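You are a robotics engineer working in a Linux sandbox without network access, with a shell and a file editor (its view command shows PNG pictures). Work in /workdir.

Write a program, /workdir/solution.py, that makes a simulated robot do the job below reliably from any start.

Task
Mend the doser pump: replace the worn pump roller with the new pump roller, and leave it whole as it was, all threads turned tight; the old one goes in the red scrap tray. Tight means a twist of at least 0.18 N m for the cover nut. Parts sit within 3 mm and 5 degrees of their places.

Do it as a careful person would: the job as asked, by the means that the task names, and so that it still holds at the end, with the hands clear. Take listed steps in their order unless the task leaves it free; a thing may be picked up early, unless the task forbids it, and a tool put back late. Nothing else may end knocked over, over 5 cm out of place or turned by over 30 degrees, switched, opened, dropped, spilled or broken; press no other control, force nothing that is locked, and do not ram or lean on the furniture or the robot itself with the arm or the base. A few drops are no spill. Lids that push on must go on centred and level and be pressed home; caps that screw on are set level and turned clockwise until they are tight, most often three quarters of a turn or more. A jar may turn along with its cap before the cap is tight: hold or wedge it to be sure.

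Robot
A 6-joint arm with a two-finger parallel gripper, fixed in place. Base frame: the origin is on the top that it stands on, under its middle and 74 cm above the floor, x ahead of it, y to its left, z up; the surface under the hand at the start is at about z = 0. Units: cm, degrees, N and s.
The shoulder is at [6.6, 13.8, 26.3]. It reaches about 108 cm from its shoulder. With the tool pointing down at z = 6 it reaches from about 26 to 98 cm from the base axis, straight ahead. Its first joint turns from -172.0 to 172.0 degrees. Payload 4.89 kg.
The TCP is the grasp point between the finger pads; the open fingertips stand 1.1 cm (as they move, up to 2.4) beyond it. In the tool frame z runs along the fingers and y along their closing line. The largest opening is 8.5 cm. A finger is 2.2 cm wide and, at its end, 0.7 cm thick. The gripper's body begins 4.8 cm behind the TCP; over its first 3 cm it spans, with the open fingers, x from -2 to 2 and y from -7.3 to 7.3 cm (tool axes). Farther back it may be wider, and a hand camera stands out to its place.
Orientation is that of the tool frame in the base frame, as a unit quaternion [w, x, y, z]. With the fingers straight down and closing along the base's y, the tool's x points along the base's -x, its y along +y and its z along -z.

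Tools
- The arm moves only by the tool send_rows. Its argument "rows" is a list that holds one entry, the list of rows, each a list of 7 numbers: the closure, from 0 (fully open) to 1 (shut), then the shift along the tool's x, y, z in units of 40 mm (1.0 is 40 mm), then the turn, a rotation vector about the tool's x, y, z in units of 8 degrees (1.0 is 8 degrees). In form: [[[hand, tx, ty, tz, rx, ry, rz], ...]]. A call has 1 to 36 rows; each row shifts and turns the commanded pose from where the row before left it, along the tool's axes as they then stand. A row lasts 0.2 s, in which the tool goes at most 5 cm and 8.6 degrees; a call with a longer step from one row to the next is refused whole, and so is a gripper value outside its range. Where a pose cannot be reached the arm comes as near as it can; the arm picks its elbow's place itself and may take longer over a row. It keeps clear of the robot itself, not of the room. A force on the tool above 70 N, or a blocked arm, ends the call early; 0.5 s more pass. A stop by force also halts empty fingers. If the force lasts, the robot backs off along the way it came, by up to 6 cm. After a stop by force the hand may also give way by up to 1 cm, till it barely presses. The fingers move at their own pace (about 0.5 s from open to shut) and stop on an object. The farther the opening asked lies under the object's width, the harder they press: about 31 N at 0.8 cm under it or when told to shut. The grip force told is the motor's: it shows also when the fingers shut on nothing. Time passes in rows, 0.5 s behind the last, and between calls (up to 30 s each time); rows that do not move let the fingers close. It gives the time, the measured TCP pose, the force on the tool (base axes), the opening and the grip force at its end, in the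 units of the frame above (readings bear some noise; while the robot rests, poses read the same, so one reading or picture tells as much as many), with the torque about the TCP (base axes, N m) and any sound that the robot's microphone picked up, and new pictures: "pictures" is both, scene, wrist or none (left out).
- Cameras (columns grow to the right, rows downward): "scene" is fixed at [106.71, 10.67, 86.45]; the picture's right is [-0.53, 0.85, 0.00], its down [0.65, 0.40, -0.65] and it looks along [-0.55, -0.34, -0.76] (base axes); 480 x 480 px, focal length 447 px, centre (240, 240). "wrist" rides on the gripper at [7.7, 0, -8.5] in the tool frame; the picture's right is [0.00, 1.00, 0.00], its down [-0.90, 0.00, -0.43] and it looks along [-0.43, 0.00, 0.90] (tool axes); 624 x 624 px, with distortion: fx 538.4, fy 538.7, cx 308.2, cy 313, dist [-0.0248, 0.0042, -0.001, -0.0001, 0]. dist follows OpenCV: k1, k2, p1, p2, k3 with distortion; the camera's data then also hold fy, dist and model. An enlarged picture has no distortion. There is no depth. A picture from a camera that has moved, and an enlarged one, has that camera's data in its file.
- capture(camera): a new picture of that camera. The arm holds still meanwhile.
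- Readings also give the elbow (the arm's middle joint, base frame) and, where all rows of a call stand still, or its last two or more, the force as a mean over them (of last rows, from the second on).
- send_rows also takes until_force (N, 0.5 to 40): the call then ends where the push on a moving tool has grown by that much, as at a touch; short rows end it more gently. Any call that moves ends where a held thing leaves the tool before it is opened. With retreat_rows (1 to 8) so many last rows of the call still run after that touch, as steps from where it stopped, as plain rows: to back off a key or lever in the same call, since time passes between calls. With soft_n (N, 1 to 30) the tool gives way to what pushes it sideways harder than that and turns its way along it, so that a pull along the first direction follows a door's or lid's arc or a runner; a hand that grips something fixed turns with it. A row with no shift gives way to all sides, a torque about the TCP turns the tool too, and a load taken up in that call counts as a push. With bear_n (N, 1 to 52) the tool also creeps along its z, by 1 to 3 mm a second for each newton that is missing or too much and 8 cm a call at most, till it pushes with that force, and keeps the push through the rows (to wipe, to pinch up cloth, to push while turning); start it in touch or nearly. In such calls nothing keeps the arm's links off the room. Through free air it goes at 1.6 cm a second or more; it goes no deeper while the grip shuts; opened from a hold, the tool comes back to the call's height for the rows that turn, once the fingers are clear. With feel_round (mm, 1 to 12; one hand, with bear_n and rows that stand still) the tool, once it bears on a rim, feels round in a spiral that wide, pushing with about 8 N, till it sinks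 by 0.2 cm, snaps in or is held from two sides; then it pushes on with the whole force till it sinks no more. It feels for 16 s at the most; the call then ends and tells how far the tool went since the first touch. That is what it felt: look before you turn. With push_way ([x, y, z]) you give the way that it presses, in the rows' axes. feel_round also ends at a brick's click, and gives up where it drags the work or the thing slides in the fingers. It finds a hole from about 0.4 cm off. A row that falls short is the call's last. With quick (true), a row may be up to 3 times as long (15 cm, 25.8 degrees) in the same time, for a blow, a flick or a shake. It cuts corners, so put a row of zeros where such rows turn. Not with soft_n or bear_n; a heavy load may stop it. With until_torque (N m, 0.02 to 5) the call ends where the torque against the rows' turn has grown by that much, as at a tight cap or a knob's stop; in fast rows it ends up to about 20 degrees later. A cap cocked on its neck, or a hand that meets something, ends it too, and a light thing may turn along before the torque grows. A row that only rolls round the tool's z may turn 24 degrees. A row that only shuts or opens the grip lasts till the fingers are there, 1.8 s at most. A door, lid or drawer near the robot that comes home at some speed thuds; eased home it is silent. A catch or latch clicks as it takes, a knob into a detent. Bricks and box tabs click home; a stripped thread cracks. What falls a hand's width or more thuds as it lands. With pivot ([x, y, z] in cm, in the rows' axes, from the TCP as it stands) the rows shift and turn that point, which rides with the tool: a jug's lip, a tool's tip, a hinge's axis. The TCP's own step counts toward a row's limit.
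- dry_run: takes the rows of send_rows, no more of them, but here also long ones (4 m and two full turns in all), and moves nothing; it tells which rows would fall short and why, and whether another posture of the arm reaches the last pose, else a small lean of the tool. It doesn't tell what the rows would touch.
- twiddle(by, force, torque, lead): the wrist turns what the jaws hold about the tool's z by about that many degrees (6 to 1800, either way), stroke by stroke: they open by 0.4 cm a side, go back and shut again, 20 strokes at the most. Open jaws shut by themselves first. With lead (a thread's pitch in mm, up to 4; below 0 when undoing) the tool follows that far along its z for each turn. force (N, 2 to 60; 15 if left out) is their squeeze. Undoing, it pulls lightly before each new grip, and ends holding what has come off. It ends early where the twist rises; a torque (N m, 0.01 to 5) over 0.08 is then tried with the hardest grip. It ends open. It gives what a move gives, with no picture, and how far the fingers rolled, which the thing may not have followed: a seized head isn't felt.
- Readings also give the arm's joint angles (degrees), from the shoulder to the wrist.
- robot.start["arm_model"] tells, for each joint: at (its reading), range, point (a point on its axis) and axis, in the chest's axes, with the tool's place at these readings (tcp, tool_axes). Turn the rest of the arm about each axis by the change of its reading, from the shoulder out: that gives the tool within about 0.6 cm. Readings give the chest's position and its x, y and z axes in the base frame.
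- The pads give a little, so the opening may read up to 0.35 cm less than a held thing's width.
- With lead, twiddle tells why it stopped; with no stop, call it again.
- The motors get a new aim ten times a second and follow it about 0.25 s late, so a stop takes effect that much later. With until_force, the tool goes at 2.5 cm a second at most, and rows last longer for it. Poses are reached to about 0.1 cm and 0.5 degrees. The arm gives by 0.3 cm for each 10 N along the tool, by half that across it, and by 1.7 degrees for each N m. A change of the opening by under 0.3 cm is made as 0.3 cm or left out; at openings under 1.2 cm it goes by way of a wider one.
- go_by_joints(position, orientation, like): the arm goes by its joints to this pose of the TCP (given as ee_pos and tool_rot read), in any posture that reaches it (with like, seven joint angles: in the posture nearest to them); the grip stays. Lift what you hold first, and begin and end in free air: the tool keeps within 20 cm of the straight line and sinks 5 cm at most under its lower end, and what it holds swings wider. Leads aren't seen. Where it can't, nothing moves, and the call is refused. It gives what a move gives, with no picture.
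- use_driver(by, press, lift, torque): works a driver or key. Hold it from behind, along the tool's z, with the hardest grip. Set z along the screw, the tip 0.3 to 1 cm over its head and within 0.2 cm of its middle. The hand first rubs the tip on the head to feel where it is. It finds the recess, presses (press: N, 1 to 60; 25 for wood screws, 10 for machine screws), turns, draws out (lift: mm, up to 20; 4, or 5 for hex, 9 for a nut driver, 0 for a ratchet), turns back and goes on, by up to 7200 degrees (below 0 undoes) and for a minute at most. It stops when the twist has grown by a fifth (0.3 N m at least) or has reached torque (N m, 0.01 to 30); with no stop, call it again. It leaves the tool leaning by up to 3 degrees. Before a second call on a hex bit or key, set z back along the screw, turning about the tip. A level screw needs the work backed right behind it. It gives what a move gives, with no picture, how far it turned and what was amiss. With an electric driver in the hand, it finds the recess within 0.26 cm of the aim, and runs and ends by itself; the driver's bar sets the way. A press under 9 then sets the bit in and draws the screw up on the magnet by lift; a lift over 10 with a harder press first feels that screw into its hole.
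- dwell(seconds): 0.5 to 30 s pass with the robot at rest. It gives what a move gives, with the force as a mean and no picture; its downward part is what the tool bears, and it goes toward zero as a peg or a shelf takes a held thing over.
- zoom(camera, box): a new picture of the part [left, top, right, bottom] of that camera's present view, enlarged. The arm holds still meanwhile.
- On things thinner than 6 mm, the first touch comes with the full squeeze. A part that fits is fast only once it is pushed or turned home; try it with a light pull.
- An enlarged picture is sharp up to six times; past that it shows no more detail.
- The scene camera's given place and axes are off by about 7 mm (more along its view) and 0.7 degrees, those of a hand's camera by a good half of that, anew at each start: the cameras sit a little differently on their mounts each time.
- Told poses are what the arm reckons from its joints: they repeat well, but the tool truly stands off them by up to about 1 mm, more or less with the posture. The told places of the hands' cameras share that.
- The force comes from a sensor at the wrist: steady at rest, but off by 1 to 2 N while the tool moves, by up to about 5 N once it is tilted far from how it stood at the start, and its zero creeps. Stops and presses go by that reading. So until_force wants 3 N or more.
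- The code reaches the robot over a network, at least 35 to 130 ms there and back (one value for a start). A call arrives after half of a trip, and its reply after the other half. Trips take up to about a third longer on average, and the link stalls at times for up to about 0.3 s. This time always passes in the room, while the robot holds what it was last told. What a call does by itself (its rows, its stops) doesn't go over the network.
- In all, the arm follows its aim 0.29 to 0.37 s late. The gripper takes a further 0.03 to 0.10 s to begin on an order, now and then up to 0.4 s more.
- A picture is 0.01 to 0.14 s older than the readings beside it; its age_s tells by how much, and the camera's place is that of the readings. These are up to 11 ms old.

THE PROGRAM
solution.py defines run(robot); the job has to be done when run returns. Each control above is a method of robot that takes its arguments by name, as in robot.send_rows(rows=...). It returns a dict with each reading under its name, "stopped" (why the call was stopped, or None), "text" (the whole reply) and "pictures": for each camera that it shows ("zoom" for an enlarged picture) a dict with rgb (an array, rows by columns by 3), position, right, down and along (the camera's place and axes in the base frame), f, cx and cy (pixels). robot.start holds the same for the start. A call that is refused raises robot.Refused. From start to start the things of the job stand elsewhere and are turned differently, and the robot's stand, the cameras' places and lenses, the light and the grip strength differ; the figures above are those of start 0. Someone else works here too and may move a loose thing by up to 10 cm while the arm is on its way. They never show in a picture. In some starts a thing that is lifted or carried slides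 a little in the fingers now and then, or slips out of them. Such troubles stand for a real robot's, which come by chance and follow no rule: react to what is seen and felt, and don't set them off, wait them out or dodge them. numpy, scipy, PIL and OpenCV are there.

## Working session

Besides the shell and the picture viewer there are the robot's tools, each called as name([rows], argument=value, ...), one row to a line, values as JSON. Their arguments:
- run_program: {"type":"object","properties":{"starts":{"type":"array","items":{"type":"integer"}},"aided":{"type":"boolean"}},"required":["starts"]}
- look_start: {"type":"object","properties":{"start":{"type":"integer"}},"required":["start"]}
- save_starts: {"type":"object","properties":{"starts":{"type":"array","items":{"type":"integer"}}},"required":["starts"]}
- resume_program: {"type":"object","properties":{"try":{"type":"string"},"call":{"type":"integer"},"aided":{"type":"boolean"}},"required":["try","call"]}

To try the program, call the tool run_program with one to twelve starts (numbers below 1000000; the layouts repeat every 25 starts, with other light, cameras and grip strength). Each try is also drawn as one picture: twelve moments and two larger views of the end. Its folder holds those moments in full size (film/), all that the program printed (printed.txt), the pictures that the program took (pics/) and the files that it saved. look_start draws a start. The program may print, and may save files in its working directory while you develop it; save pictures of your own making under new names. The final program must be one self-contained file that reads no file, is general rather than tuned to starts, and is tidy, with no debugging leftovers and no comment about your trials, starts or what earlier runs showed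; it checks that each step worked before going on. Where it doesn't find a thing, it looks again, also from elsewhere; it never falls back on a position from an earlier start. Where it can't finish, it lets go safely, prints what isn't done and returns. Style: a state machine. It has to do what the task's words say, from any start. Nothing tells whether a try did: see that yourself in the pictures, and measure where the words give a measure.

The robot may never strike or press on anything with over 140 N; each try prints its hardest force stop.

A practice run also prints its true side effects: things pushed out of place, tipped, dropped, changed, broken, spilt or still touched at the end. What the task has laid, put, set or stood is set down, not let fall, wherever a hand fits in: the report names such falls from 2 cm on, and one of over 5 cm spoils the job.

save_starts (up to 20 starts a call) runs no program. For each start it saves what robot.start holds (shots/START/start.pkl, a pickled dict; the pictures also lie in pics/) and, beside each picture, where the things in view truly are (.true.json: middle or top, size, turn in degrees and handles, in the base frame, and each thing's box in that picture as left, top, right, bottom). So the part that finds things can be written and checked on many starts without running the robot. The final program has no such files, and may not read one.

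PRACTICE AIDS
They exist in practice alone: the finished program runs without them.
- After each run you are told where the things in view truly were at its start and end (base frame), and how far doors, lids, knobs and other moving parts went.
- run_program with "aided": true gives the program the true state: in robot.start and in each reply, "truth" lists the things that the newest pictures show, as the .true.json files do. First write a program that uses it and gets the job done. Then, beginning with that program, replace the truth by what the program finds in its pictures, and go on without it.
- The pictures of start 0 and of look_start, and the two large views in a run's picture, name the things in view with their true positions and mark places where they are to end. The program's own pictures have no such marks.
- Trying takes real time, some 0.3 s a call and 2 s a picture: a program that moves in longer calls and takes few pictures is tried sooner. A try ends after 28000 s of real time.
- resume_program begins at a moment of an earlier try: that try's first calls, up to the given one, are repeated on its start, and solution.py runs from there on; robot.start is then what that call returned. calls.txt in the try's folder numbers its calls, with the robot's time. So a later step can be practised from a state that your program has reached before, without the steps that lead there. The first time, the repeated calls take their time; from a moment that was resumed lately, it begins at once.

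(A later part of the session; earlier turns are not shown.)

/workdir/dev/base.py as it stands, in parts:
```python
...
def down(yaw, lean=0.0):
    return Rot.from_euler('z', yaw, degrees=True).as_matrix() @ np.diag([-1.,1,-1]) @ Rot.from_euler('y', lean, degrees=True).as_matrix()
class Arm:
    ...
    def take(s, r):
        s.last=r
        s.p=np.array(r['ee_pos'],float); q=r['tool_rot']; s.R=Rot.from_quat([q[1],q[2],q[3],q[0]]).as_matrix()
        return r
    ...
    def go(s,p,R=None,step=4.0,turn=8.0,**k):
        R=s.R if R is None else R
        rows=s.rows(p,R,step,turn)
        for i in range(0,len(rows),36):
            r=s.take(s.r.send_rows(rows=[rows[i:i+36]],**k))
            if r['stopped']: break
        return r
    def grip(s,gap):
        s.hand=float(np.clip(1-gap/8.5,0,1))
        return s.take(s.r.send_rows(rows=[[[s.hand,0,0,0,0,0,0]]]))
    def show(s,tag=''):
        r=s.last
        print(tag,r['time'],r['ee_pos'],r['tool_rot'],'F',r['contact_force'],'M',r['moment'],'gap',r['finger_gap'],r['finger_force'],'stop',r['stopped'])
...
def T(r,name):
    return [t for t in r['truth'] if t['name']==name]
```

```bash
cd /workdir; cat > dev/mont.py <<'E'
import sys,glob
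from PIL import Image
# usage: mont.py cols size files...
c=int(sys.argv[1]); s=int(sys.argv[2]); f=sys.argv[3:]
W=Image.new('RGB',(s*min(c,len(f)),s*((len(f)+c-1)//c)))
for i,x in enumerate(f):
    W.paste(Image.open(x).convert('RGB').resize((s,s),Image.LANCZOS),((i%c)*s,(i//c)*s))
W.save('/workdir/m.png')
E
ls runs/003_start0/pics/*.png; python3 dev/mont.py 3 624 runs/003_start0/pics/*zoom.png runs/003_start0/pics/001_wrist.png runs/003_start0/pics/009_wrist.png
```

```text
runs/003_start0/pics/000_scene.png
runs/003_start0/pics/000_wrist.png
runs/003_start0/pics/002_wrist.png
runs/003_start0/pics/003_zoom.png
runs/003_start0/pics/006_wrist.png
runs/003_start0/pics/007_zoom.png
runs/003_start0/pics/009_wrist.png
runs/003_start0/pics/010_zoom.png
runs/003_start0/pics/013_wrist.png
runs/003_start0/pics/014_zoom.png
runs/003_start0/pics/017_wrist.pngTraceback (most recent call last):
  File "/workdir/dev/mont.py", line 7, in <module>
    W.paste(Image.open(x).convert('RGB').resize((s,s),Image.LANCZOS),((i%c)*s,(i//c)*s))
            ~~~~~~~~~~^^^
    fp = builtins.open(filename, "rb")
FileNotFoundError: [Errno 2] No such file or directory: 'runs/003_start0/pics/001_wrist.png'
```

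View /workdir/m.png

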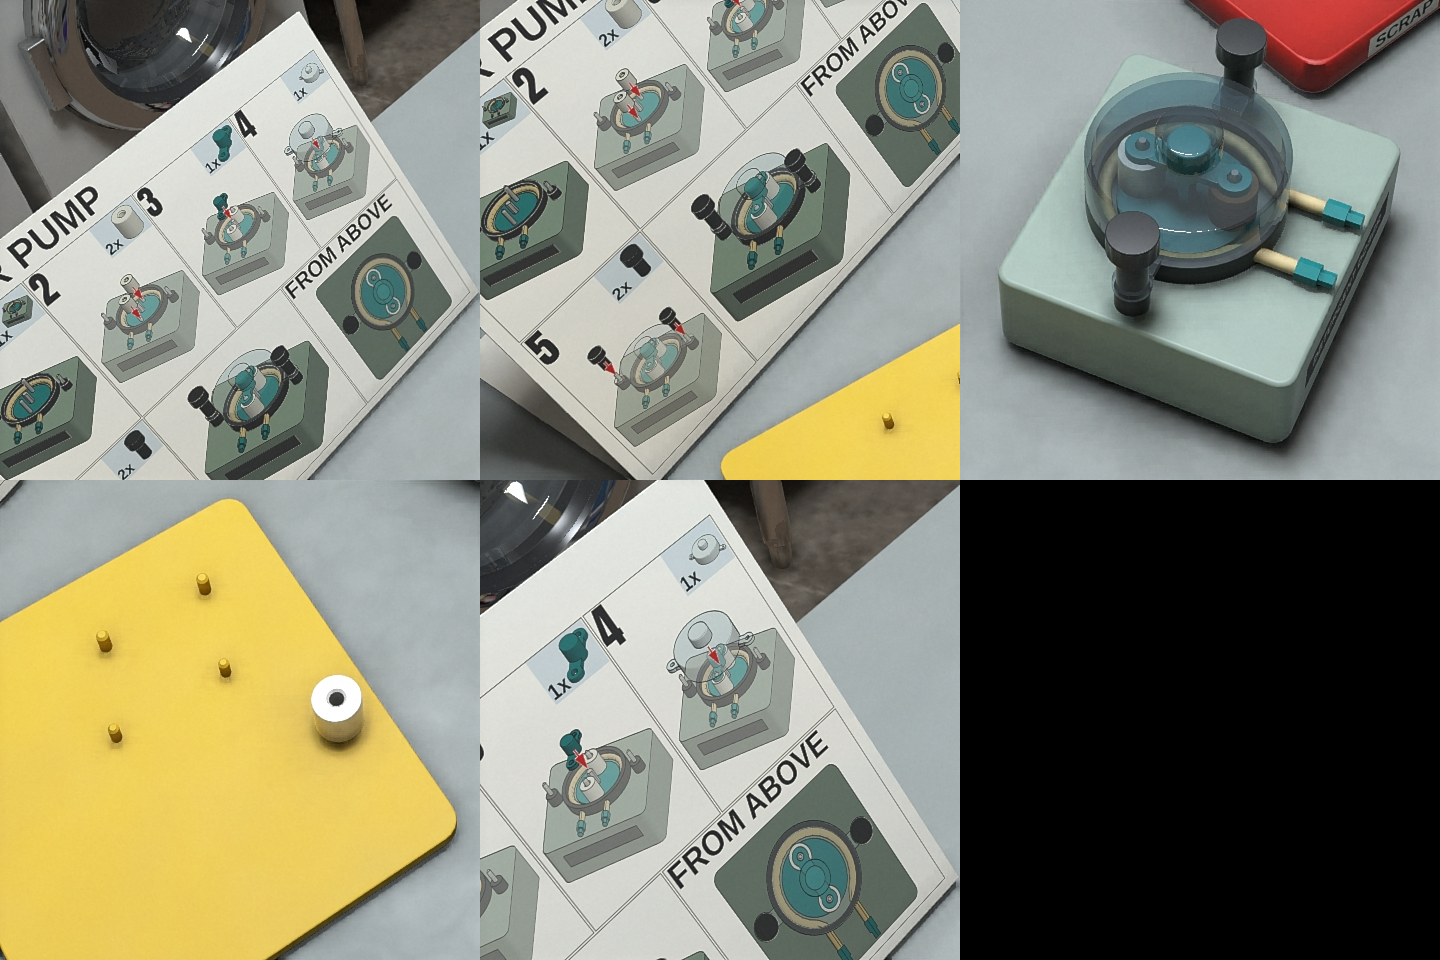

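```bash
cd /workdir; python3 dev/mont.py 3 624 runs/003_start0/pics/*zoom.png runs/003_start0/pics/002_wrist.png runs/003_start0/pics/017_wrist.png
```

```text
(no output)
```

View /workdir/m.png

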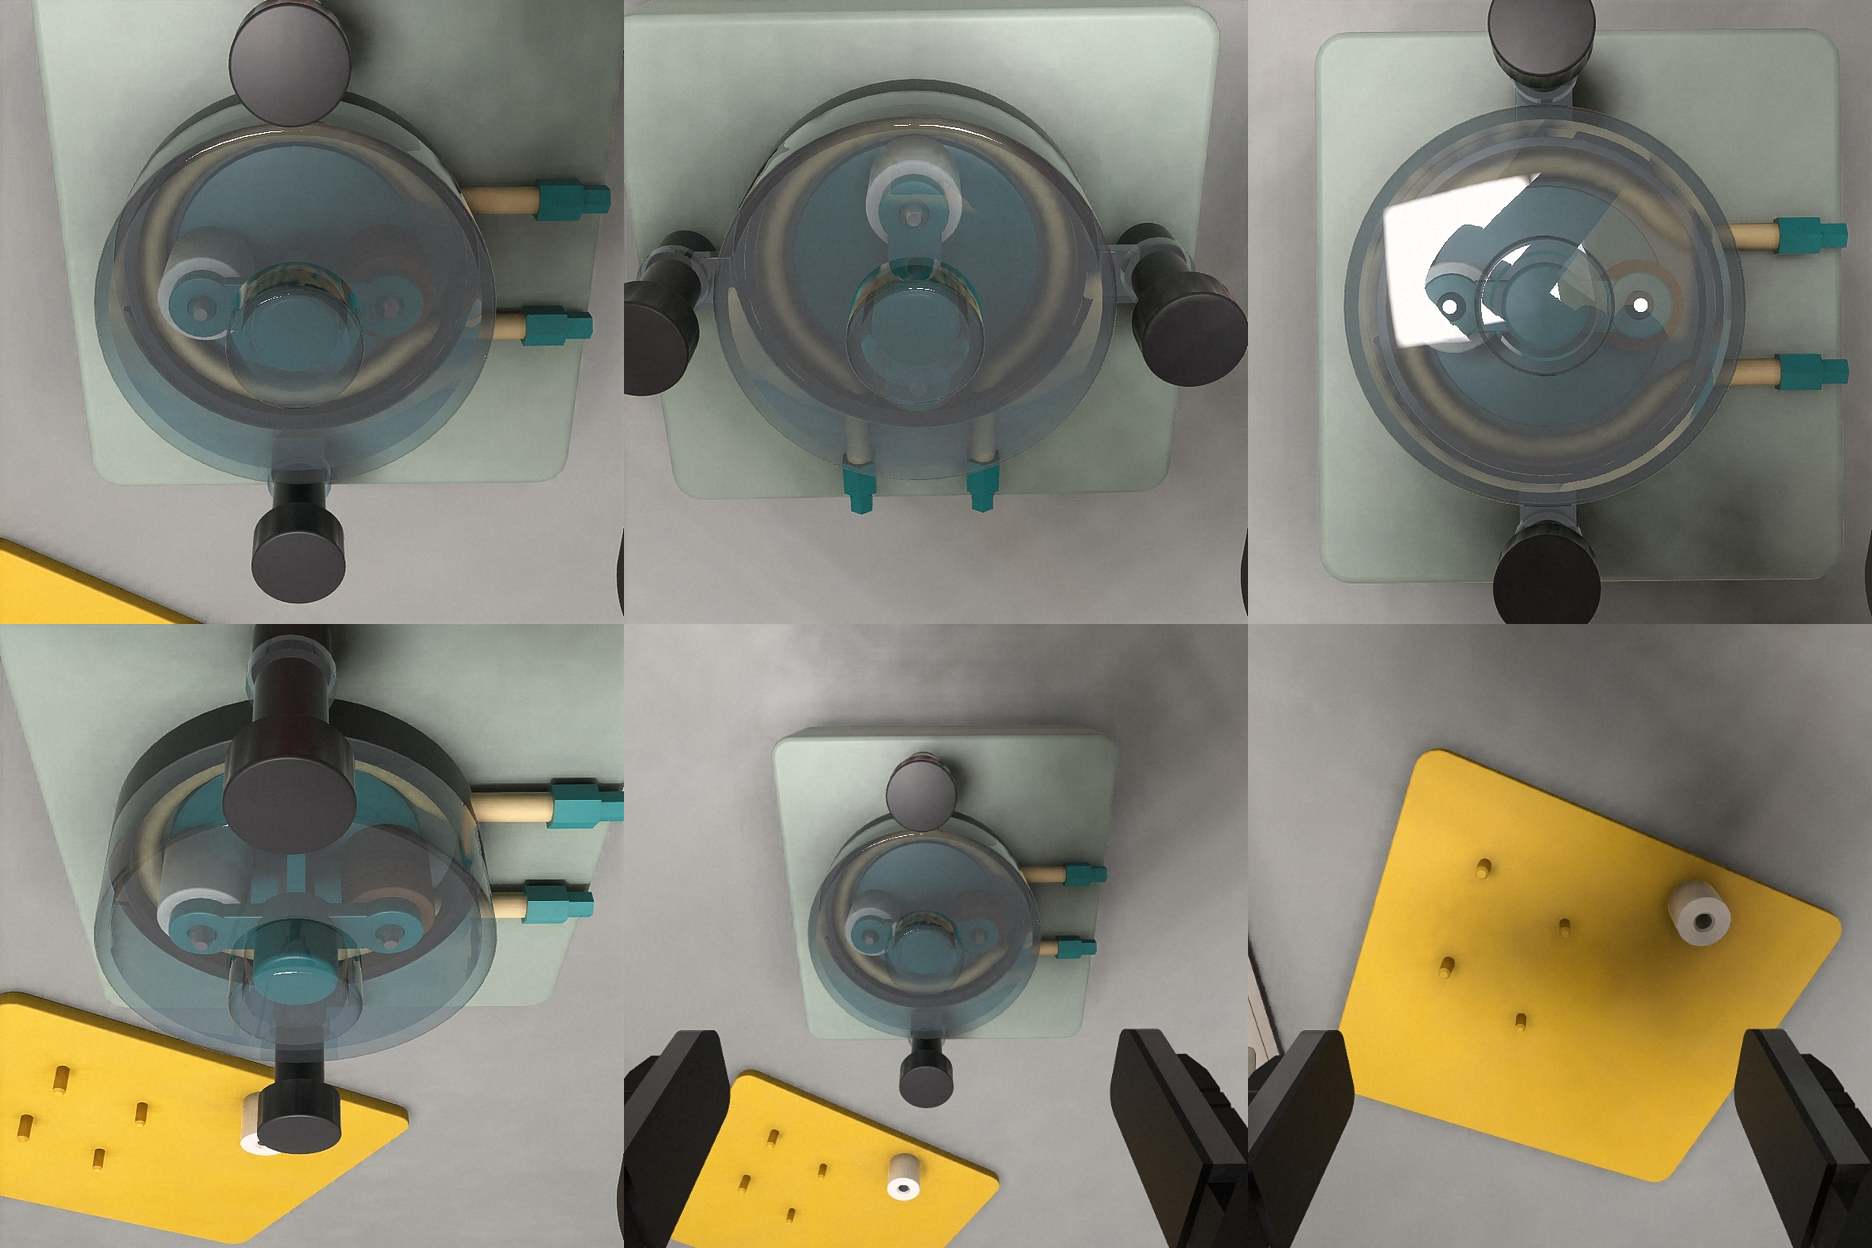

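```bash
cd /workdir; cat dev/base.py > solution.py; cat >> solution.py <<'E'
def run(robot):
    a=Arm(robot)
    n1=np.array([47.3,-20.3,0]); c=np.array([54.0,-19.3,0]); ex=np.array([np.cos(np.radians(8)),np.sin(np.radians(8)),0]); ey=np.array([-ex[1],ex[0],0]); Z=np.array([0,0,1.])
    a.go(n1+Z*18,down(8)); a.show()
    a.grip(0); a.show('shut')
    for name,p,z in [('nut',n1,11.5),('knob',c,11.6),('covertop',c+ey*3.7,9.5),('body',c+ex*6+ey*6,5.0)]:
        a.go(p+Z*16); 
        a.go(p+Z*(z+3.6)); 
        r=a.go(p+Z*(z-1),step=0.2,until_force=4); a.show(name); print(r['text'])
        a.take(robot.dwell(seconds=0.5)); a.show(name)
        a.go(p+Z*16); a.show('up')
    a.go(n1+Z*16); a.grip(4.5); a.show()
    a.go(n1+Z*12.5); a.show()
    r=a.grip(1.5); a.show('grip')
    r=robot.capture(camera='wrist')
    r=a.take(robot.twiddle(by=-180,force=30,lead=-1.5)); print(r['text']); print(r.keys())
    r=robot.capture(camera='wrist'); print(T(r,'cover nut'))
E
```

```text
(no output)
```

run_program(starts=[0], aided=true)

```text
start 0: the program ran to its end; ended at 62 s after 29 calls; force stops 0; side effects: none; picture: runs/004_start0/film.png
truly, at the start (base frame, cm): doser pump middle [53.8, -18.3, 4.8], turned -172.0 degrees; pump roller middle [78.2, -17.8, 2.0], turned 27.0 degrees; pump roller middle [54.3, -21.8, 7.4], turned -172.0 degrees; rotor bridge middle [54.0, -19.3, 9.7], turned -172.0 degrees; pump cover middle [54.0, -19.3, 9.4], turned -172.0 degrees; cover nut middle [60.7, -18.3, 9.6], turned -172.0 degrees; cover nut middle [47.3, -20.3, 9.6], turned -172.0 degrees; worn pump roller middle [53.6, -16.8, 7.4], turned -172.0 degrees; doser scrap tray top [31.5, -23.2, 0.4], turned 164.0 degrees
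truly, at the end (base frame, cm): doser pump middle [53.8, -18.3, 4.8], turned -172.0 degrees; pump roller middle [78.2, -17.8, 2.0], turned 27.0 degrees; pump roller middle [54.3, -21.8, 7.4], turned -172.0 degrees; rotor bridge middle [53.9, -19.3, 9.7], turned -172.0 degrees; pump cover middle [53.9, -19.3, 9.4], turned -172.0 degrees; cover nut middle [60.7, -18.3, 9.6], turned -172.0 degrees; cover nut middle [47.2, -20.2, 9.7], turned 8.0 degrees; worn pump roller middle [53.6, -16.8, 7.4], turned -172.0 degrees; doser scrap tray top [31.5, -23.2, 0.4], turned 164.0 degrees; red scrap tray middle [31.5, -23.2, 1.5], turned 164.0 degrees; amber cup middle [35.5, -47.0, 4.6], turned -4.0 degrees; yellow parts board middle [84.6, -24.1, 1.1], turned 157.0 degrees; doser pump leaflet middle [73.0, -51.0, 13.3], turned -179.0 degrees
 -15.62, 16.01] [0.001, -0.071, 0.997, -0.002] F [-0.1, -0.2, -0.1] M [0.03, -0.02, 0.0] gap 0.0 24.9 stop None
body 25.0 [59.11, -12.53, 8.17] [0.0, -0.071, 0.997, -0.001] F [-0.1, 0.3, 1.1] M [-0.02, 0.0, 0.01] gap 0.0 24.7 stop stopped in row 5: the force on the tool changed by as much as was asked; the commanded pose now lies on the row's line, as far along as the tool got
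time: 25.0
ee_pos: [59.11, -12.53, 8.17]
tool_rot: [0.0, -0.071, 0.997, -0.001]
contact_force: [-0.1, 0.3, 1.1]
moment: [-0.02, 0.0, 0.01]
finger_gap: 0.0
finger_force: 24.7
joint angles: [-27.5, 27.6, 0.0, 116.1, 143.7, 90.1, -35.6]
elbow: [23.81, -8.51, 63.99]
joints allow a turn about the tool's z of: [210.0, -140.0]
chest position: [-0.01, -0.02, 26.31]
chest axes: [[1.0, 0.0, 0.0], [0.0, 1.0, 0.0], [0.0, 0.0, 1.0]]
stopped in row 5: the force on the tool changed by as much as was asked; the commanded pose now lies on the row's line, as far along as the tool got
body 26.1 [59.12, -12.54, 8.17] [0.0, -0.071, 0.997, -0.001] F [-0.2, 0.2, 1.0] M [-0.02, -0.03, 0.01] gap 0.0 25.1 stop None
up 27.1 [59.11, -12.53, 16.01] [0.001, -0.071, 0.997, -0.001] F [-0.2, -0.1, -0.2] M [0.01, -0.04, 0.01] gap 0.0 25.0 stop None
 29.8 [47.25, -20.2, 15.95] [0.0, -0.071, 0.997, -0.001] F [0.2, 0.1, 0.4] M [-0.02, 0.02, 0.0] gap 4.56 0.0 stop None
 30.7 [47.34, -20.33, 12.58] [0.0, -0.071, 0.997, -0.001] F [0.3, 0.1, 0.3] M [-0.01, 0.03, 0.0] gap 4.56 0.0 stop None
grip 31.9 [47.32, -20.29, 12.6] [0.0, -0.071, 0.997, 0.0] F [-1.8, 2.7, 3.4] M [0.15, 0.15, 0.03] gap 2.59 30.5 stop None
time: 61.6
ee_pos: [47.26, -20.26, 12.65]
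tool_rot: [0.003, -0.063, 0.998, -0.002]
contact_force: [0.0, -0.2, 0.5]
mean force: [0.01, -0.18, 0.35]
moment: [0.03, -0.02, 0.01]
finger_gap: 3.83
finger_force: 0.0
joint angles: [-43.1, 13.1, 0.0, 128.9, 142.5, 89.9, -50.3]
elbow: [13.5, -6.11, 67.7]
chest position: [-0.01, -0.02, 26.31]
chest axes: [[1.0, 0.0, 0.0], [0.0, 1.0, 0.0], [0.0, 0.0, 1.0]]
fingers rolled: -180.0
strokes: 4
dict_keys(['stopped', 'text', 'time', 'ee_pos', 'tool_rot', 'contact_force', 'mean force', 'moment', 'finger_gap', 'finger_force', 'joint angles', 'elbow', 'chest position', 'chest axes', 'fingers rolled', 'strokes', 'truth', 'pictures'])
[{'name': 'cover nut', 'centre': [60.7, -18.3, 9.6], 'size': [2.6, 2.6, 3.8], 'yaw': -172.0, 'tilt': 0, 'foot_top_z': [7.7, 11.5]}, {'name': 'cover nut', 'centre': [47.2, -20.2, 9.7], 'size': [2.6, 2.6, 3.8], 'yaw': 8.0, 'tilt': 0, 'foot_top_z': [7.7, 11.6]}]
```

```bash
cd /workdir; d=$(ls -d runs/* | tail -1); grep -v -E '^(elbow|chest|joint)' $d/printed.txt; python3 dev/mont.py 2 624 $d/pics/0[1-9]*wrist.png
```

```text
 2.5 [47.25, -20.31, 17.94] [-0.002, -0.071, 0.997, 0.003] F [-0.2, 0.5, 0.7] M [-0.09, -0.04, -0.01] gap 8.53 0.1 stop None
shut 4.1 [47.27, -20.29, 17.97] [0.0, -0.071, 0.998, -0.001] F [-0.2, 0.6, 0.7] M [-0.09, -0.04, 0.01] gap 0.0 25.4 stop None
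nut 8.1 [47.34, -20.33, 13.93] [0.0, -0.071, 0.998, -0.001] F [-0.1, -0.1, 1.2] M [-0.01, -0.05, 0.01] gap 0.0 25.0 stop stopped in row 9: the force on the tool changed by as much as was asked; the commanded pose now lies on the row's line, as far along as the tool got
time: 8.1
ee_pos: [47.34, -20.33, 13.93]
tool_rot: [0.0, -0.071, 0.998, -0.001]
contact_force: [-0.1, -0.1, 1.2]
moment: [-0.01, -0.05, 0.01]
finger_gap: 0.0
finger_force: 25.0
stopped in row 9: the force on the tool changed by as much as was asked; the commanded pose now lies on the row's line, as far along as the tool got
nut 9.2 [47.33, -20.33, 13.93] [0.0, -0.071, 0.998, -0.001] F [-0.1, 0.1, 0.9] M [-0.02, -0.01, 0.01] gap 0.0 25.4 stop None
up 10.0 [47.25, -20.26, 16.01] [0.0, -0.071, 0.998, -0.001] F [0.0, -0.2, 0.3] M [0.04, -0.01, 0.0] gap 0.0 25.4 stop None
knob 14.2 [53.98, -19.33, 13.98] [0.0, -0.071, 0.997, -0.001] F [0.0, -0.5, 1.3] M [0.05, -0.04, 0.01] gap 0.0 24.7 stop stopped in row 8: the force on the tool changed by as much as was asked; the commanded pose now lies on the row's line, as far along as the tool got
time: 14.2
ee_pos: [53.98, -19.33, 13.98]
tool_rot: [0.0, -0.071, 0.997, -0.001]
contact_force: [0.0, -0.5, 1.3]
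moment: [0.05, -0.04, 0.01]
finger_gap: 0.0
finger_force: 24.7
stopped in row 8: the force on the tool changed by as much as was asked; the commanded pose now lies on the row's line, as far along as the tool got
knob 15.2 [53.98, -19.33, 13.98] [0.0, -0.071, 0.997, -0.001] F [0.2, -0.4, 0.9] M [0.04, 0.0, 0.0] gap 0.0 25.0 stop None
up 16.1 [54.02, -19.26, 15.98] [0.0, -0.071, 0.997, -0.001] F [-0.2, -0.1, 0.4] M [0.01, -0.03, -0.02] gap 0.0 25.3 stop None
covertop 19.5 [53.49, -15.62, 12.38] [0.0, -0.071, 0.997, -0.001] F [0.0, 0.1, 1.2] M [-0.02, -0.01, 0.0] gap 0.0 20.6 stop stopped in row 6: the force on the tool changed by as much as was asked; the commanded pose now lies on the row's line, as far along as the tool got
time: 19.5
ee_pos: [53.49, -15.62, 12.38]
tool_rot: [0.0, -0.071, 0.997, -0.001]
contact_force: [0.0, 0.1, 1.2]
moment: [-0.02, -0.01, 0.0]
finger_gap: 0.0
finger_force: 20.6
stopped in row 6: the force on the tool changed by as much as was asked; the commanded pose now lies on the row's line, as far along as the tool got
covertop 20.6 [53.49, -15.62, 12.38] [0.0, -0.071, 0.997, -0.001] F [-0.1, -0.1, 0.9] M [0.01, -0.03, 0.01] gap 0.0 20.9 stop None
up 21.4 [53.48, -15.62, 16.01] [0.001, -0.071, 0.997, -0.002] F [-0.1, -0.2, -0.1] M [0.03, -0.02, 0.0] gap 0.0 24.9 stop None
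body 25.0 [59.11, -12.53, 8.17] [0.0, -0.071, 0.997, -0.001] F [-0.1, 0.3, 1.1] M [-0.02, 0.0, 0.01] gap 0.0 24.7 stop stopped in row 5: the force on the tool changed by as much as was asked; the commanded pose now lies on the row's line, as far along as the tool got
time: 25.0
ee_pos: [59.11, -12.53, 8.17]
tool_rot: [0.0, -0.071, 0.997, -0.001]
contact_force: [-0.1, 0.3, 1.1]
moment: [-0.02, 0.0, 0.01]
finger_gap: 0.0
finger_force: 24.7
stopped in row 5: the force on the tool changed by as much as was asked; the commanded pose now lies on the row's line, as far along as the tool got
body 26.1 [59.12, -12.54, 8.17] [0.0, -0.071, 0.997, -0.001] F [-0.2, 0.2, 1.0] M [-0.02, -0.03, 0.01] gap 0.0 25.1 stop None
up 27.1 [59.11, -12.53, 16.01] [0.001, -0.071, 0.997, -0.001] F [-0.2, -0.1, -0.2] M [0.01, -0.04, 0.01] gap 0.0 25.0 stop None
 29.8 [47.25, -20.2, 15.95] [0.0, -0.071, 0.997, -0.001] F [0.2, 0.1, 0.4] M [-0.02, 0.02, 0.0] gap 4.56 0.0 stop None
 30.7 [47.34, -20.33, 12.58] [0.0, -0.071, 0.997, -0.001] F [0.3, 0.1, 0.3] M [-0.01, 0.03, 0.0] gap 4.56 0.0 stop None
grip 31.9 [47.32, -20.29, 12.6] [0.0, -0.071, 0.997, 0.0] F [-1.8, 2.7, 3.4] M [0.15, 0.15, 0.03] gap 2.59 30.5 stop None
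time: 61.6
ee_pos: [47.26, -20.26, 12.65]
tool_rot: [0.003, -0.063, 0.998, -0.002]
contact_force: [0.0, -0.2, 0.5]
mean force: [0.01, -0.18, 0.35]
moment: [0.03, -0.02, 0.01]
finger_gap: 3.83
finger_force: 0.0
fingers rolled: -180.0
strokes: 4
dict_keys(['stopped', 'text', 'time', 'ee_pos', 'tool_rot', 'contact_force', 'mean force', 'moment', 'finger_gap', 'finger_force', 'joint angles', 'elbow', 'chest position', 'chest axes', 'fingers rolled', 'strokes', 'truth', 'pictures'])
[{'name': 'cover nut', 'centre': [60.7, -18.3, 9.6], 'size': [2.6, 2.6, 3.8], 'yaw': -172.0, 'tilt': 0, 'foot_top_z': [7.7, 11.5]}, {'name': 'cover nut', 'centre': [47.2, -20.2, 9.7], 'size': [2.6, 2.6, 3.8], 'yaw': 8.0, 'tilt': 0, 'foot_top_z': [7.7, 11.6]}]
```

```bash
cd /workdir; cat > dev/base.py <<'E'
import math, time
import numpy as np, cv2
from scipy.spatial.transform import Rotation as Rot
Z=np.array([0,0,1.])
def down(yaw, lean=0.0):
    return Rot.from_euler('z', yaw, degrees=True).as_matrix() @ np.diag([-1.,1,-1]) @ Rot.from_euler('y', lean, degrees=True).as_matrix()
class Arm:
    def __init__(s, robot):
        s.r=robot; s.take(robot.start); s.sync(); s.hand=0.0 if robot.start['finger_gap']>8 else (1.0 if robot.start['finger_force']>5 else 1-robot.start['finger_gap']/8.5)
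    def take(s, r):
        s.last=r
        s.mp=np.array(r['ee_pos'],float); q=r['tool_rot']; s.mR=Rot.from_quat([q[1],q[2],q[3],q[0]]).as_matrix()
        return r
    def sync(s): s.p=s.mp.copy(); s.R=s.mR.copy()
    def rows(s, p, R, step=4.0, turn=8.0, hand=None):
        hand=s.hand if hand is None else hand
        d=np.array(p,float)-s.p; rv=Rot.from_matrix(s.R.T@R).as_rotvec()
        n=max(1,math.ceil(np.linalg.norm(d)/step),math.ceil(np.degrees(np.linalg.norm(rv))/turn))
        out=[]; Rc=s.R.copy(); dR=Rot.from_rotvec(rv/n).as_matrix()
        for i in range(n):
            out.append([hand,*(Rc.T@d/n/4),*(np.degrees(rv/n)/8)]); Rc=Rc@dR
        return [[float(v) for v in r] for r in out]
    def go(s,p,R=None,step=4.0,turn=8.0,**k):
        R=s.R if R is None else R
        rows=s.rows(p,R,step,turn)
        for i in range(0,len(rows),36):
            r=s.take(s.r.send_rows(rows=[rows[i:i+36]],**k))
            if r['stopped']: s.sync(); return r
        s.p=np.array(p,float); s.R=R
        return r
    def fine(s,p,R=None):
        R=s.R if R is None else R
        s.go(p,R)
        for i in range(3):
            s.take(s.r.dwell(seconds=0.5))
            e=np.array(p)-s.mp; er=Rot.from_matrix(R@s.mR.T)
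            if np.linalg.norm(e)<0.03 and er.magnitude()<0.004: break
            s.go(s.p+e,er.as_matrix()@s.R)
        s.p=np.array(p,float); s.R=R
    def grip(s,gap):
        s.hand=float(np.clip(1-gap/8.5,0,1))
        return s.take(s.r.send_rows(rows=[[[s.hand,0,0,0,0,0,0]]]))
    def dwell(s,t=0.5): return s.take(s.r.dwell(seconds=t))
    def show(s,tag=''):
        r=s.last
        print(tag,r['time'],r['ee_pos'],r['tool_rot'],'F',r.get('mean force',r['contact_force']),'M',r['moment'],'gap',r['finger_gap'],r['finger_force'],'stop',(r['stopped'] or '')[:60], extra(r))
    def look(s,pt,dist,yaw,pitch=0.0):
        R=down(yaw,pitch); al=R@np.array([-0.4316,0,0.902]); c=np.array(pt)-al*dist
        return s.go(c-R@np.array([7.7,0,-8.5]),R)
def extra(r):
    return [l for l in r['text'].split('\n') if not l.startswith(('time','ee_pos','tool_rot','contact','mean','moment','finger_','joint','elbow','chest','stopped in'))]
def T(r,name):
    return [(t['centre'],t['yaw'],t['tilt']) for t in r['truth'] if t['name']==name]
E
cat dev/base.py > solution.py; cat >> solution.py <<'E'
def run(robot):
    a=Arm(robot)
    n1=np.array([47.26,-20.25,0]); c=np.array([53.99,-19.3,0]); n2=2*c-n1; ex=np.array([np.cos(np.radians(8)),np.sin(np.radians(8)),0]); ey=np.array([-ex[1],ex[0],0])
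    def pics(tag):
        for yaw,pitch,d in [(8,0,22),(8,-30,22)]:
            a.look(c+Z*8,d,yaw,pitch); a.dwell()
            r=robot.zoom(camera='wrist',box=[100,105,520,525])
        a.go(a.p+Z*3,down(8))
    def park(p,z):
        a.go([*a.p[:2],20]); a.go([*p,20]); a.go([*p,z+1.0]); a.dwell(); r=robot.zoom(camera='wrist',box=[150,300,474,624]); a.go([*p,z-1],step=0.2,until_force=3); a.show('parked'); a.grip(5.5); a.go([*p,20])
    for n,pk in [(n1,[52,0]),(n2,[58,0])]:
        a.go(n+Z*18,down(8)); a.grip(4.5)
        a.fine(n+Z*12.7); a.show()
        for i in range(4):
            t=time.time()
            r=a.take(robot.twiddle(by=-1440,force=30,lead=-1.5)); a.sync(); a.show('tw'); print(time.time()-t)
            if r['finger_force']>3: break
        r=robot.capture(camera='wrist'); print(T(r,'cover nut'))
        a.grip(1.8); a.show('regrip')
        a.go(a.p+Z*4,step=0.5,until_force=10); a.show('lift')
        r=robot.capture(camera='wrist'); print(T(r,'cover nut'))
        park(pk,12.7-7.7)
    pics('nonuts')
    a.go(c+Z*18,down(8)); a.grip(5.5); a.fine(c+Z*12.5); a.grip(2.4); a.show('cover')
    a.go(a.p+Z*5,step=0.5,until_force=15); a.show('lift')
    r=robot.capture(camera='wrist'); print(T(r,'pump cover'))
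    park([72,-3],12.5-7.2)
    pics('nocover')
    a.go(c+Z*18,down(98)); a.grip(4); a.fine(c+Z*11.7); a.grip(1.4); a.show('bridge')
    a.go(a.p+Z*4,step=0.5,until_force=15); a.show('lift')
    r=robot.capture(camera='wrist'); print(T(r,'rotor bridge'))
    park([44,-3],11.7-8.6)
    pics('nobridge')
    w=c+2.5*ey
    a.go(w+Z*18,down(98)); a.grip(4); a.fine(w+Z*9.8); a.grip(1.7); a.show('worn')
    a.go(a.p+Z*4,step=0.5,until_force=15); a.show('lift')
    r=robot.capture(camera='wrist'); print(T(r,'worn pump roller'))
    park([31.5,-23.2],9.8-6.2+0.4)
    pics('noroller')
    a.look([58,-2,0],35,0); r=robot.capture(camera='wrist')
    r=robot.capture(camera='scene'); print(r['truth'])
E
```

```text
(no output)
```

run_program(starts=[0], aided=true)

```text
start 0: the program ran to its end; ended at 534 s after 136 calls; force stops 0; side effects: none; picture: runs/005_start0/film.png
truly, at the start (base frame, cm): doser pump middle [53.8, -18.3, 4.8], turned -172.0 degrees; pump roller middle [78.2, -17.8, 2.0], turned 27.0 degrees; pump roller middle [54.3, -21.8, 7.4], turned -172.0 degrees; rotor bridge middle [54.0, -19.3, 9.7], turned -172.0 degrees; pump cover middle [54.0, -19.3, 9.4], turned -172.0 degrees; cover nut middle [60.7, -18.3, 9.6], turned -172.0 degrees; cover nut middle [47.3, -20.3, 9.6], turned -172.0 degrees; worn pump roller middle [53.6, -16.8, 7.4], turned -172.0 degrees; doser scrap tray top [31.5, -23.2, 0.4], turned 164.0 degrees
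truly, at the end (base frame, cm): doser pump middle [53.8, -18.3, 4.8], turned -172.0 degrees; pump roller middle [78.2, -17.8, 2.0], turned 27.0 degrees; pump roller middle [54.3, -21.7, 7.4], turned -172.0 degrees; rotor bridge middle [44.1, -2.9, 1.1], turned -172.0 degrees; pump cover middle [72.0, -3.0, 2.2], turned -172.0 degrees; cover nut middle [57.8, 0.0, 1.9], turned -60.0 degrees; cover nut middle [51.8, 0.1, 1.9], turned -72.0 degrees; worn pump roller middle [31.5, -23.1, 1.6], turned -172.0 degrees; doser scrap tray top [31.5, -23.2, 0.4], turned 164.0 degrees; red scrap tray middle [31.5, -23.2, 1.5], turned 164.0 degrees
.05, 0.0, -0.01] gap 3.4 29.9 stop  []
[([53.9, -19.3, 14.3], -172.0, 0)]
parked 456.7 [72.02, -2.95, 5.33] [0.0, -0.071, 0.998, 0.001] F [-0.4, -0.1, 0.5] M [0.01, -0.11, 0.0] gap 3.4 29.6 stop stopped in row 7: the force on the tool changed by as much a []
bridge 479.2 [54.02, -19.33, 11.74] [-0.003, 0.752, -0.659, 0.0] F [-0.07, -0.2, 0.88] M [0.04, -0.04, 0.0] gap 2.19 24.7 stop  []
lift 481.5 [54.0, -19.28, 15.68] [-0.003, 0.752, -0.659, 0.0] F [0.0, -0.3, -0.9] M [0.04, -0.03, -0.02] gap 2.19 24.0 stop  []
[([53.9, -19.2, 13.6], -172.0, 0)]
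parked 488.7 [44.15, -2.98, 3.12] [0.001, 0.752, -0.659, 0.001] F [0.3, -0.5, 0.8] M [0.06, -0.02, 0.0] gap 2.19 24.4 stop stopped in row 6: the force on the tool changed by as much a []
worn 511.7 [53.64, -16.78, 9.84] [0.002, 0.754, -0.657, 0.004] F [-0.24, -0.18, 0.98] M [0.03, -0.07, 0.0] gap 2.48 24.1 stop  []
lift 514.0 [53.62, -16.73, 13.81] [0.002, 0.754, -0.657, 0.004] F [-0.4, -0.1, 0.0] M [0.01, -0.08, 0.0] gap 2.48 24.2 stop  []
[([53.6, -16.8, 11.4], -172.0, 0)]
parked 521.5 [31.55, -23.13, 4.03] [0.001, 0.754, -0.657, 0.002] F [0.2, -0.7, -0.2] M [0.11, 0.0, 0.0] gap 2.48 24.2 stop stopped in row 7: the force on the tool changed by as much a []
[{'name': 'doser pump', 'centre': [53.8, -18.3, 4.8], 'size': [16.8, 16.0, 9.5], 'yaw': -172.0, 'tilt': 0, 'foot_top_z': [0.0, 9.5]}, {'name': 'pump roller', 'centre': [78.2, -17.8, 2.0], 'size': [2.5, 2.5, 2.4], 'yaw': 27.0, 'tilt': 0, 'foot_top_z': [0.8, 3.2]}, {'name': 'pump roller', 'centre': [54.3, -21.7, 7.4], 'size': [2.5, 2.5, 2.4], 'yaw': -172.0, 'tilt': 0, 'foot_top_z': [6.2, 8.6]}, {'name': 'rotor bridge', 'centre': [44.1, -2.9, 1.1], 'size': [2.2, 6.8, 2.1], 'yaw': -172.0, 'tilt': 0, 'foot_top_z': [0.0, 2.1]}, {'name': 'pump cover', 'centre': [72.0, -3.0, 2.2], 'size': [15.6, 10.4, 4.4], 'yaw': -172.0, 'tilt': 0, 'foot_top_z': [0.0, 4.4]}, {'name': 'cover nut', 'centre': [57.8, 0.0, 1.9], 'size': [2.6, 2.6, 3.8], 'yaw': -60.0, 'tilt': 0, 'foot_top_z': [0.0, 3.9]}, {'name': 'cover nut', 'centre': [51.8, 0.1, 1.9], 'size': [2.6, 2.6, 3.8], 'yaw': -72.0, 'tilt': 0, 'foot_top_z': [0.0, 3.9]}, {'name': 'worn pump roller', 'centre': [31.5, -23.1, 1.6], 'size': [2.5, 2.5, 2.4], 'yaw': -172.0, 'tilt': 0, 'foot_top_z': [0.4, 2.8]}, {'name': 'doser scrap tray', 'top': [31.5, -23.2, 0.4], 'size': [14.4, 12.4], 'yaw':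 164.0}, {'name': 'red scrap tray', 'centre': [31.5, -23.2, 1.5], 'size': [15.0, 13.0, 3.0], 'yaw': 164.0, 'tilt': 0, 'foot_top_z': [0.0, 3.0]}]
```

```bash
cd /workdir; d=$(ls -d runs/* | tail -1); cat $d/printed.txt | cut -c1-400; ls $d/pics/*.png
```

```text
 10.6 [47.28, -20.21, 12.71] [0.001, -0.072, 0.997, -0.003] F [0.0, 0.6, 0.2] M [-0.1, 0.0, 0.0] gap 4.51 0.1 stop  []
tw 72.4 [47.25, -20.27, 13.02] [-0.007, 0.808, -0.589, 0.002] F [-0.25, -0.32, 0.26] M [0.05, -0.05, -0.01] gap 3.83 0.0 stop  ['fingers rolled: -820.0', 'strokes: 6']
162.26463174819946
tw 134.7 [47.26, -20.22, 13.27] [0.0, 0.807, -0.59, -0.006] F [-0.23, -0.5, 0.31] M [0.07, -0.04, 0.0] gap 3.83 0.0 stop  ['fingers rolled: -720.0', 'strokes: 5']
153.09583854675293
tw 194.8 [47.28, -20.27, 14.09] [0.001, 0.807, -0.59, -0.001] F [0.2, -0.1, 0.4] M [0.02, 0.01, 0.0] gap 2.59 30.6 stop it has come off its thread and is still held ['fingers rolled: -720.0', 'strokes: 5', 'stopped: it has come off its thread and is still held']
136.6951117515564
[([60.6, -18.3, 9.6], -172.0, 0), ([47.2, -20.2, 10.8], -72.0, 2)]
regrip 195.8 [47.28, -20.27, 14.09] [0.001, 0.807, -0.59, -0.001] F [0.21, -0.09, 0.25] M [-0.01, 0.0, -0.01] gap 2.59 30.8 stop  []
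lift 198.0 [47.26, -20.27, 18.09] [0.001, 0.807, -0.59, -0.001] F [0.1, -0.2, 0.1] M [0.02, -0.01, -0.01] gap 2.59 30.8 stop  []
[([60.6, -18.3, 9.6], -172.0, 0), ([47.2, -20.2, 14.8], -72.0, 2)]
parked 205.4 [51.98, -0.07, 5.2] [0.001, 0.807, -0.59, -0.002] F [-0.1, 0.1, 0.2] M [-0.03, -0.03, 0.0] gap 2.59 31.0 stop stopped in row 7: the force on the tool changed by as much a []
 219.2 [60.74, -18.3, 12.74] [-0.002, -0.069, 0.998, 0.002] F [0.2, -0.1, 0.0] M [0.03, 0.01, 0.0] gap 4.56 0.1 stop  []
tw 294.1 [60.72, -18.4, 13.02] [-0.001, 0.859, -0.513, 0.005] F [0.06, -0.12, 0.1] M [0.03, -0.02, 0.0] gap 3.83 0.2 stop  ['fingers rolled: -831.0', 'strokes: 7']
189.73548030853271
tw 356.4 [60.71, -18.3, 13.35] [0.004, 0.861, -0.509, 0.0] F [0.09, -0.05, 0.2] M [0.02, 0.0, -0.02] gap 3.83 0.0 stop  ['fingers rolled: -720.0', 'strokes: 5']
134.07907629013062
tw 417.9 [60.74, -18.37, 14.17] [0.0, 0.861, -0.509, 0.005] F [0.2, -0.2, -0.1] M [0.04, 0.0, -0.01] gap 2.59 30.6 stop it has come off its thread and is still held ['fingers rolled: -720.0', 'strokes: 5', 'stopped: it has come off its thread and is still held']
122.95900654792786
[([60.6, -18.3, 10.8], -60.0, 1), ([51.8, 0.1, 1.9], -72.0, 0)]
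regrip 419.0 [60.74, -18.37, 14.17] [0.0, 0.861, -0.509, 0.005] F [0.18, 0.08, -0.21] M [0.01, -0.02, -0.01] gap 2.59 30.8 stop  []
lift 421.4 [60.7, -18.33, 18.1] [0.0, 0.861, -0.509, 0.005] F [-0.1, -0.4, -0.3] M [0.06, -0.05, -0.01] gap 2.59 30.9 stop  []
[([60.6, -18.3, 14.7], -60.0, 1), ([51.8, 0.1, 1.9], -72.0, 0)]
parked 428.2 [57.93, 0.02, 5.33] [0.0, 0.861, -0.509, 0.005] F [0.3, -0.3, 0.8] M [0.05, 0.0, 0.0] gap 2.59 31.4 stop stopped in row 5: the force on the tool changed by as much a []
cover 446.4 [53.98, -19.32, 12.53] [0.0, -0.07, 0.998, -0.001] F [-0.22, -0.46, 0.79] M [0.06, -0.1, -0.01] gap 3.4 29.8 stop  []
lift 449.1 [53.97, -19.31, 17.47] [0.0, -0.07, 0.998, -0.001] F [0.2, -0.4, -0.9] M [0.05, 0.0, -0.01] gap 3.4 29.9 stop  []
[([53.9, -19.3, 14.3], -172.0, 0)]
parked 456.7 [72.02, -2.95, 5.33] [0.0, -0.071, 0.998, 0.001] F [-0.4, -0.1, 0.5] M [0.01, -0.11, 0.0] gap 3.4 29.6 stop stopped in row 7: the force on the tool changed by as much a []
bridge 479.2 [54.02, -19.33, 11.74] [-0.003, 0.752, -0.659, 0.0] F [-0.07, -0.2, 0.88] M [0.04, -0.04, 0.0] gap 2.19 24.7 stop  []
lift 481.5 [54.0, -19.28, 15.68] [-0.003, 0.752, -0.659, 0.0] F [0.0, -0.3, -0.9] M [0.04, -0.03, -0.02] gap 2.19 24.0 stop  []
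[([53.9, -19.2, 13.6], -172.0, 0)]
parked 488.7 [44.15, -2.98, 3.12] [0.001, 0.752, -0.659, 0.001] F [0.3, -0.5, 0.8] M [0.06, -0.02, 0.0] gap 2.19 24.4 stop stopped in row 6: the force on the tool changed by as much a []
worn 511.7 [53.64, -16.78, 9.84] [0.002, 0.754, -0.657, 0.004] F [-0.24, -0.18, 0.98] M [0.03, -0.07, 0.0] gap 2.48 24.1 stop  []
lift 514.0 [53.62, -16.73, 13.81] [0.002, 0.754, -0.657, 0.004] F [-0.4, -0.1, 0.0] M [0.01, -0.08, 0.0] gap 2.48 24.2 stop  []
[([53.6, -16.8, 11.4], -172.0, 0)]
parked 521.5 [31.55, -23.13, 4.03] [0.001, 0.754, -0.657, 0.002] F [0.2, -0.7, -0.2] M [0.11, 0.0, 0.0] gap 2.48 24.2 stop stopped in row 7: the force on the tool changed by as much a []
[{'name': 'doser pump', 'centre': [53.8, -18.3, 4.8], 'size': [16.8, 16.0, 9.5], 'yaw': -172.0, 'tilt': 0, 'foot_top_z': [0.0, 9.5]}, {'name': 'pump roller', 'centre': [78.2, -17.8, 2.0], 'size': [2.5, 2.5, 2.4], 'yaw': 27.0, 'tilt': 0, 'foot_top_z': [0.8, 3.2]}, {'name': 'pump roller', 'centre': [54.3, -21.7, 7.4], 'size': [2.5, 2.5, 2.4], 'yaw': -172.0, 'tilt': 0, 'foot_top_z': [6.2, 8.6]}, {'na
runs/005_start0/pics/000_scene.png
runs/005_start0/pics/000_wrist.png
runs/005_start0/pics/017_wrist.png
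runs/005_start0/pics/020_wrist.png
runs/005_start0/pics/025_zoom.png
runs/005_start0/pics/046_wrist.png
runs/005_start0/pics/049_wrist.png
runs/005_start0/pics/054_zoom.png
runs/005_start0/pics/060_zoom.png
runs/005_start0/pics/063_zoom.png
runs/005_start0/pics/074_wrist.png
runs/005_start0/pics/079_zoom.png
runs/005_start0/pics/085_zoom.png
runs/005_start0/pics/089_zoom.png
runs/005_start0/pics/102_wrist.png
runs/005_start0/pics/107_zoom.png
runs/005_start0/pics/114_zoom.png
runs/005_start0/pics/117_zoom.png
runs/005_start0/pics/130_wrist.png
runs/005_start0/pics/136_zoom.png
runs/005_start0/pics/142_zoom.png
runs/005_start0/pics/145_zoom.png
runs/005_start0/pics/148_wrist.png
runs/005_start0/pics/149_scene.png
```

```bash
cd /workdir; d=runs/005_start0/pics; python3 dev/mont.py 3 624 $d/{060,085,114,063,089,117}_zoom.png; cp m.png m1.png; python3 dev/mont.py 4 480 $d/{020_wrist,025_zoom,074_wrist,079_zoom,102_wrist,107_zoom,130_wrist,136_zoom,142_zoom,145_zoom,148_wrist,149_scene}.png
```

```text
(no output)
```

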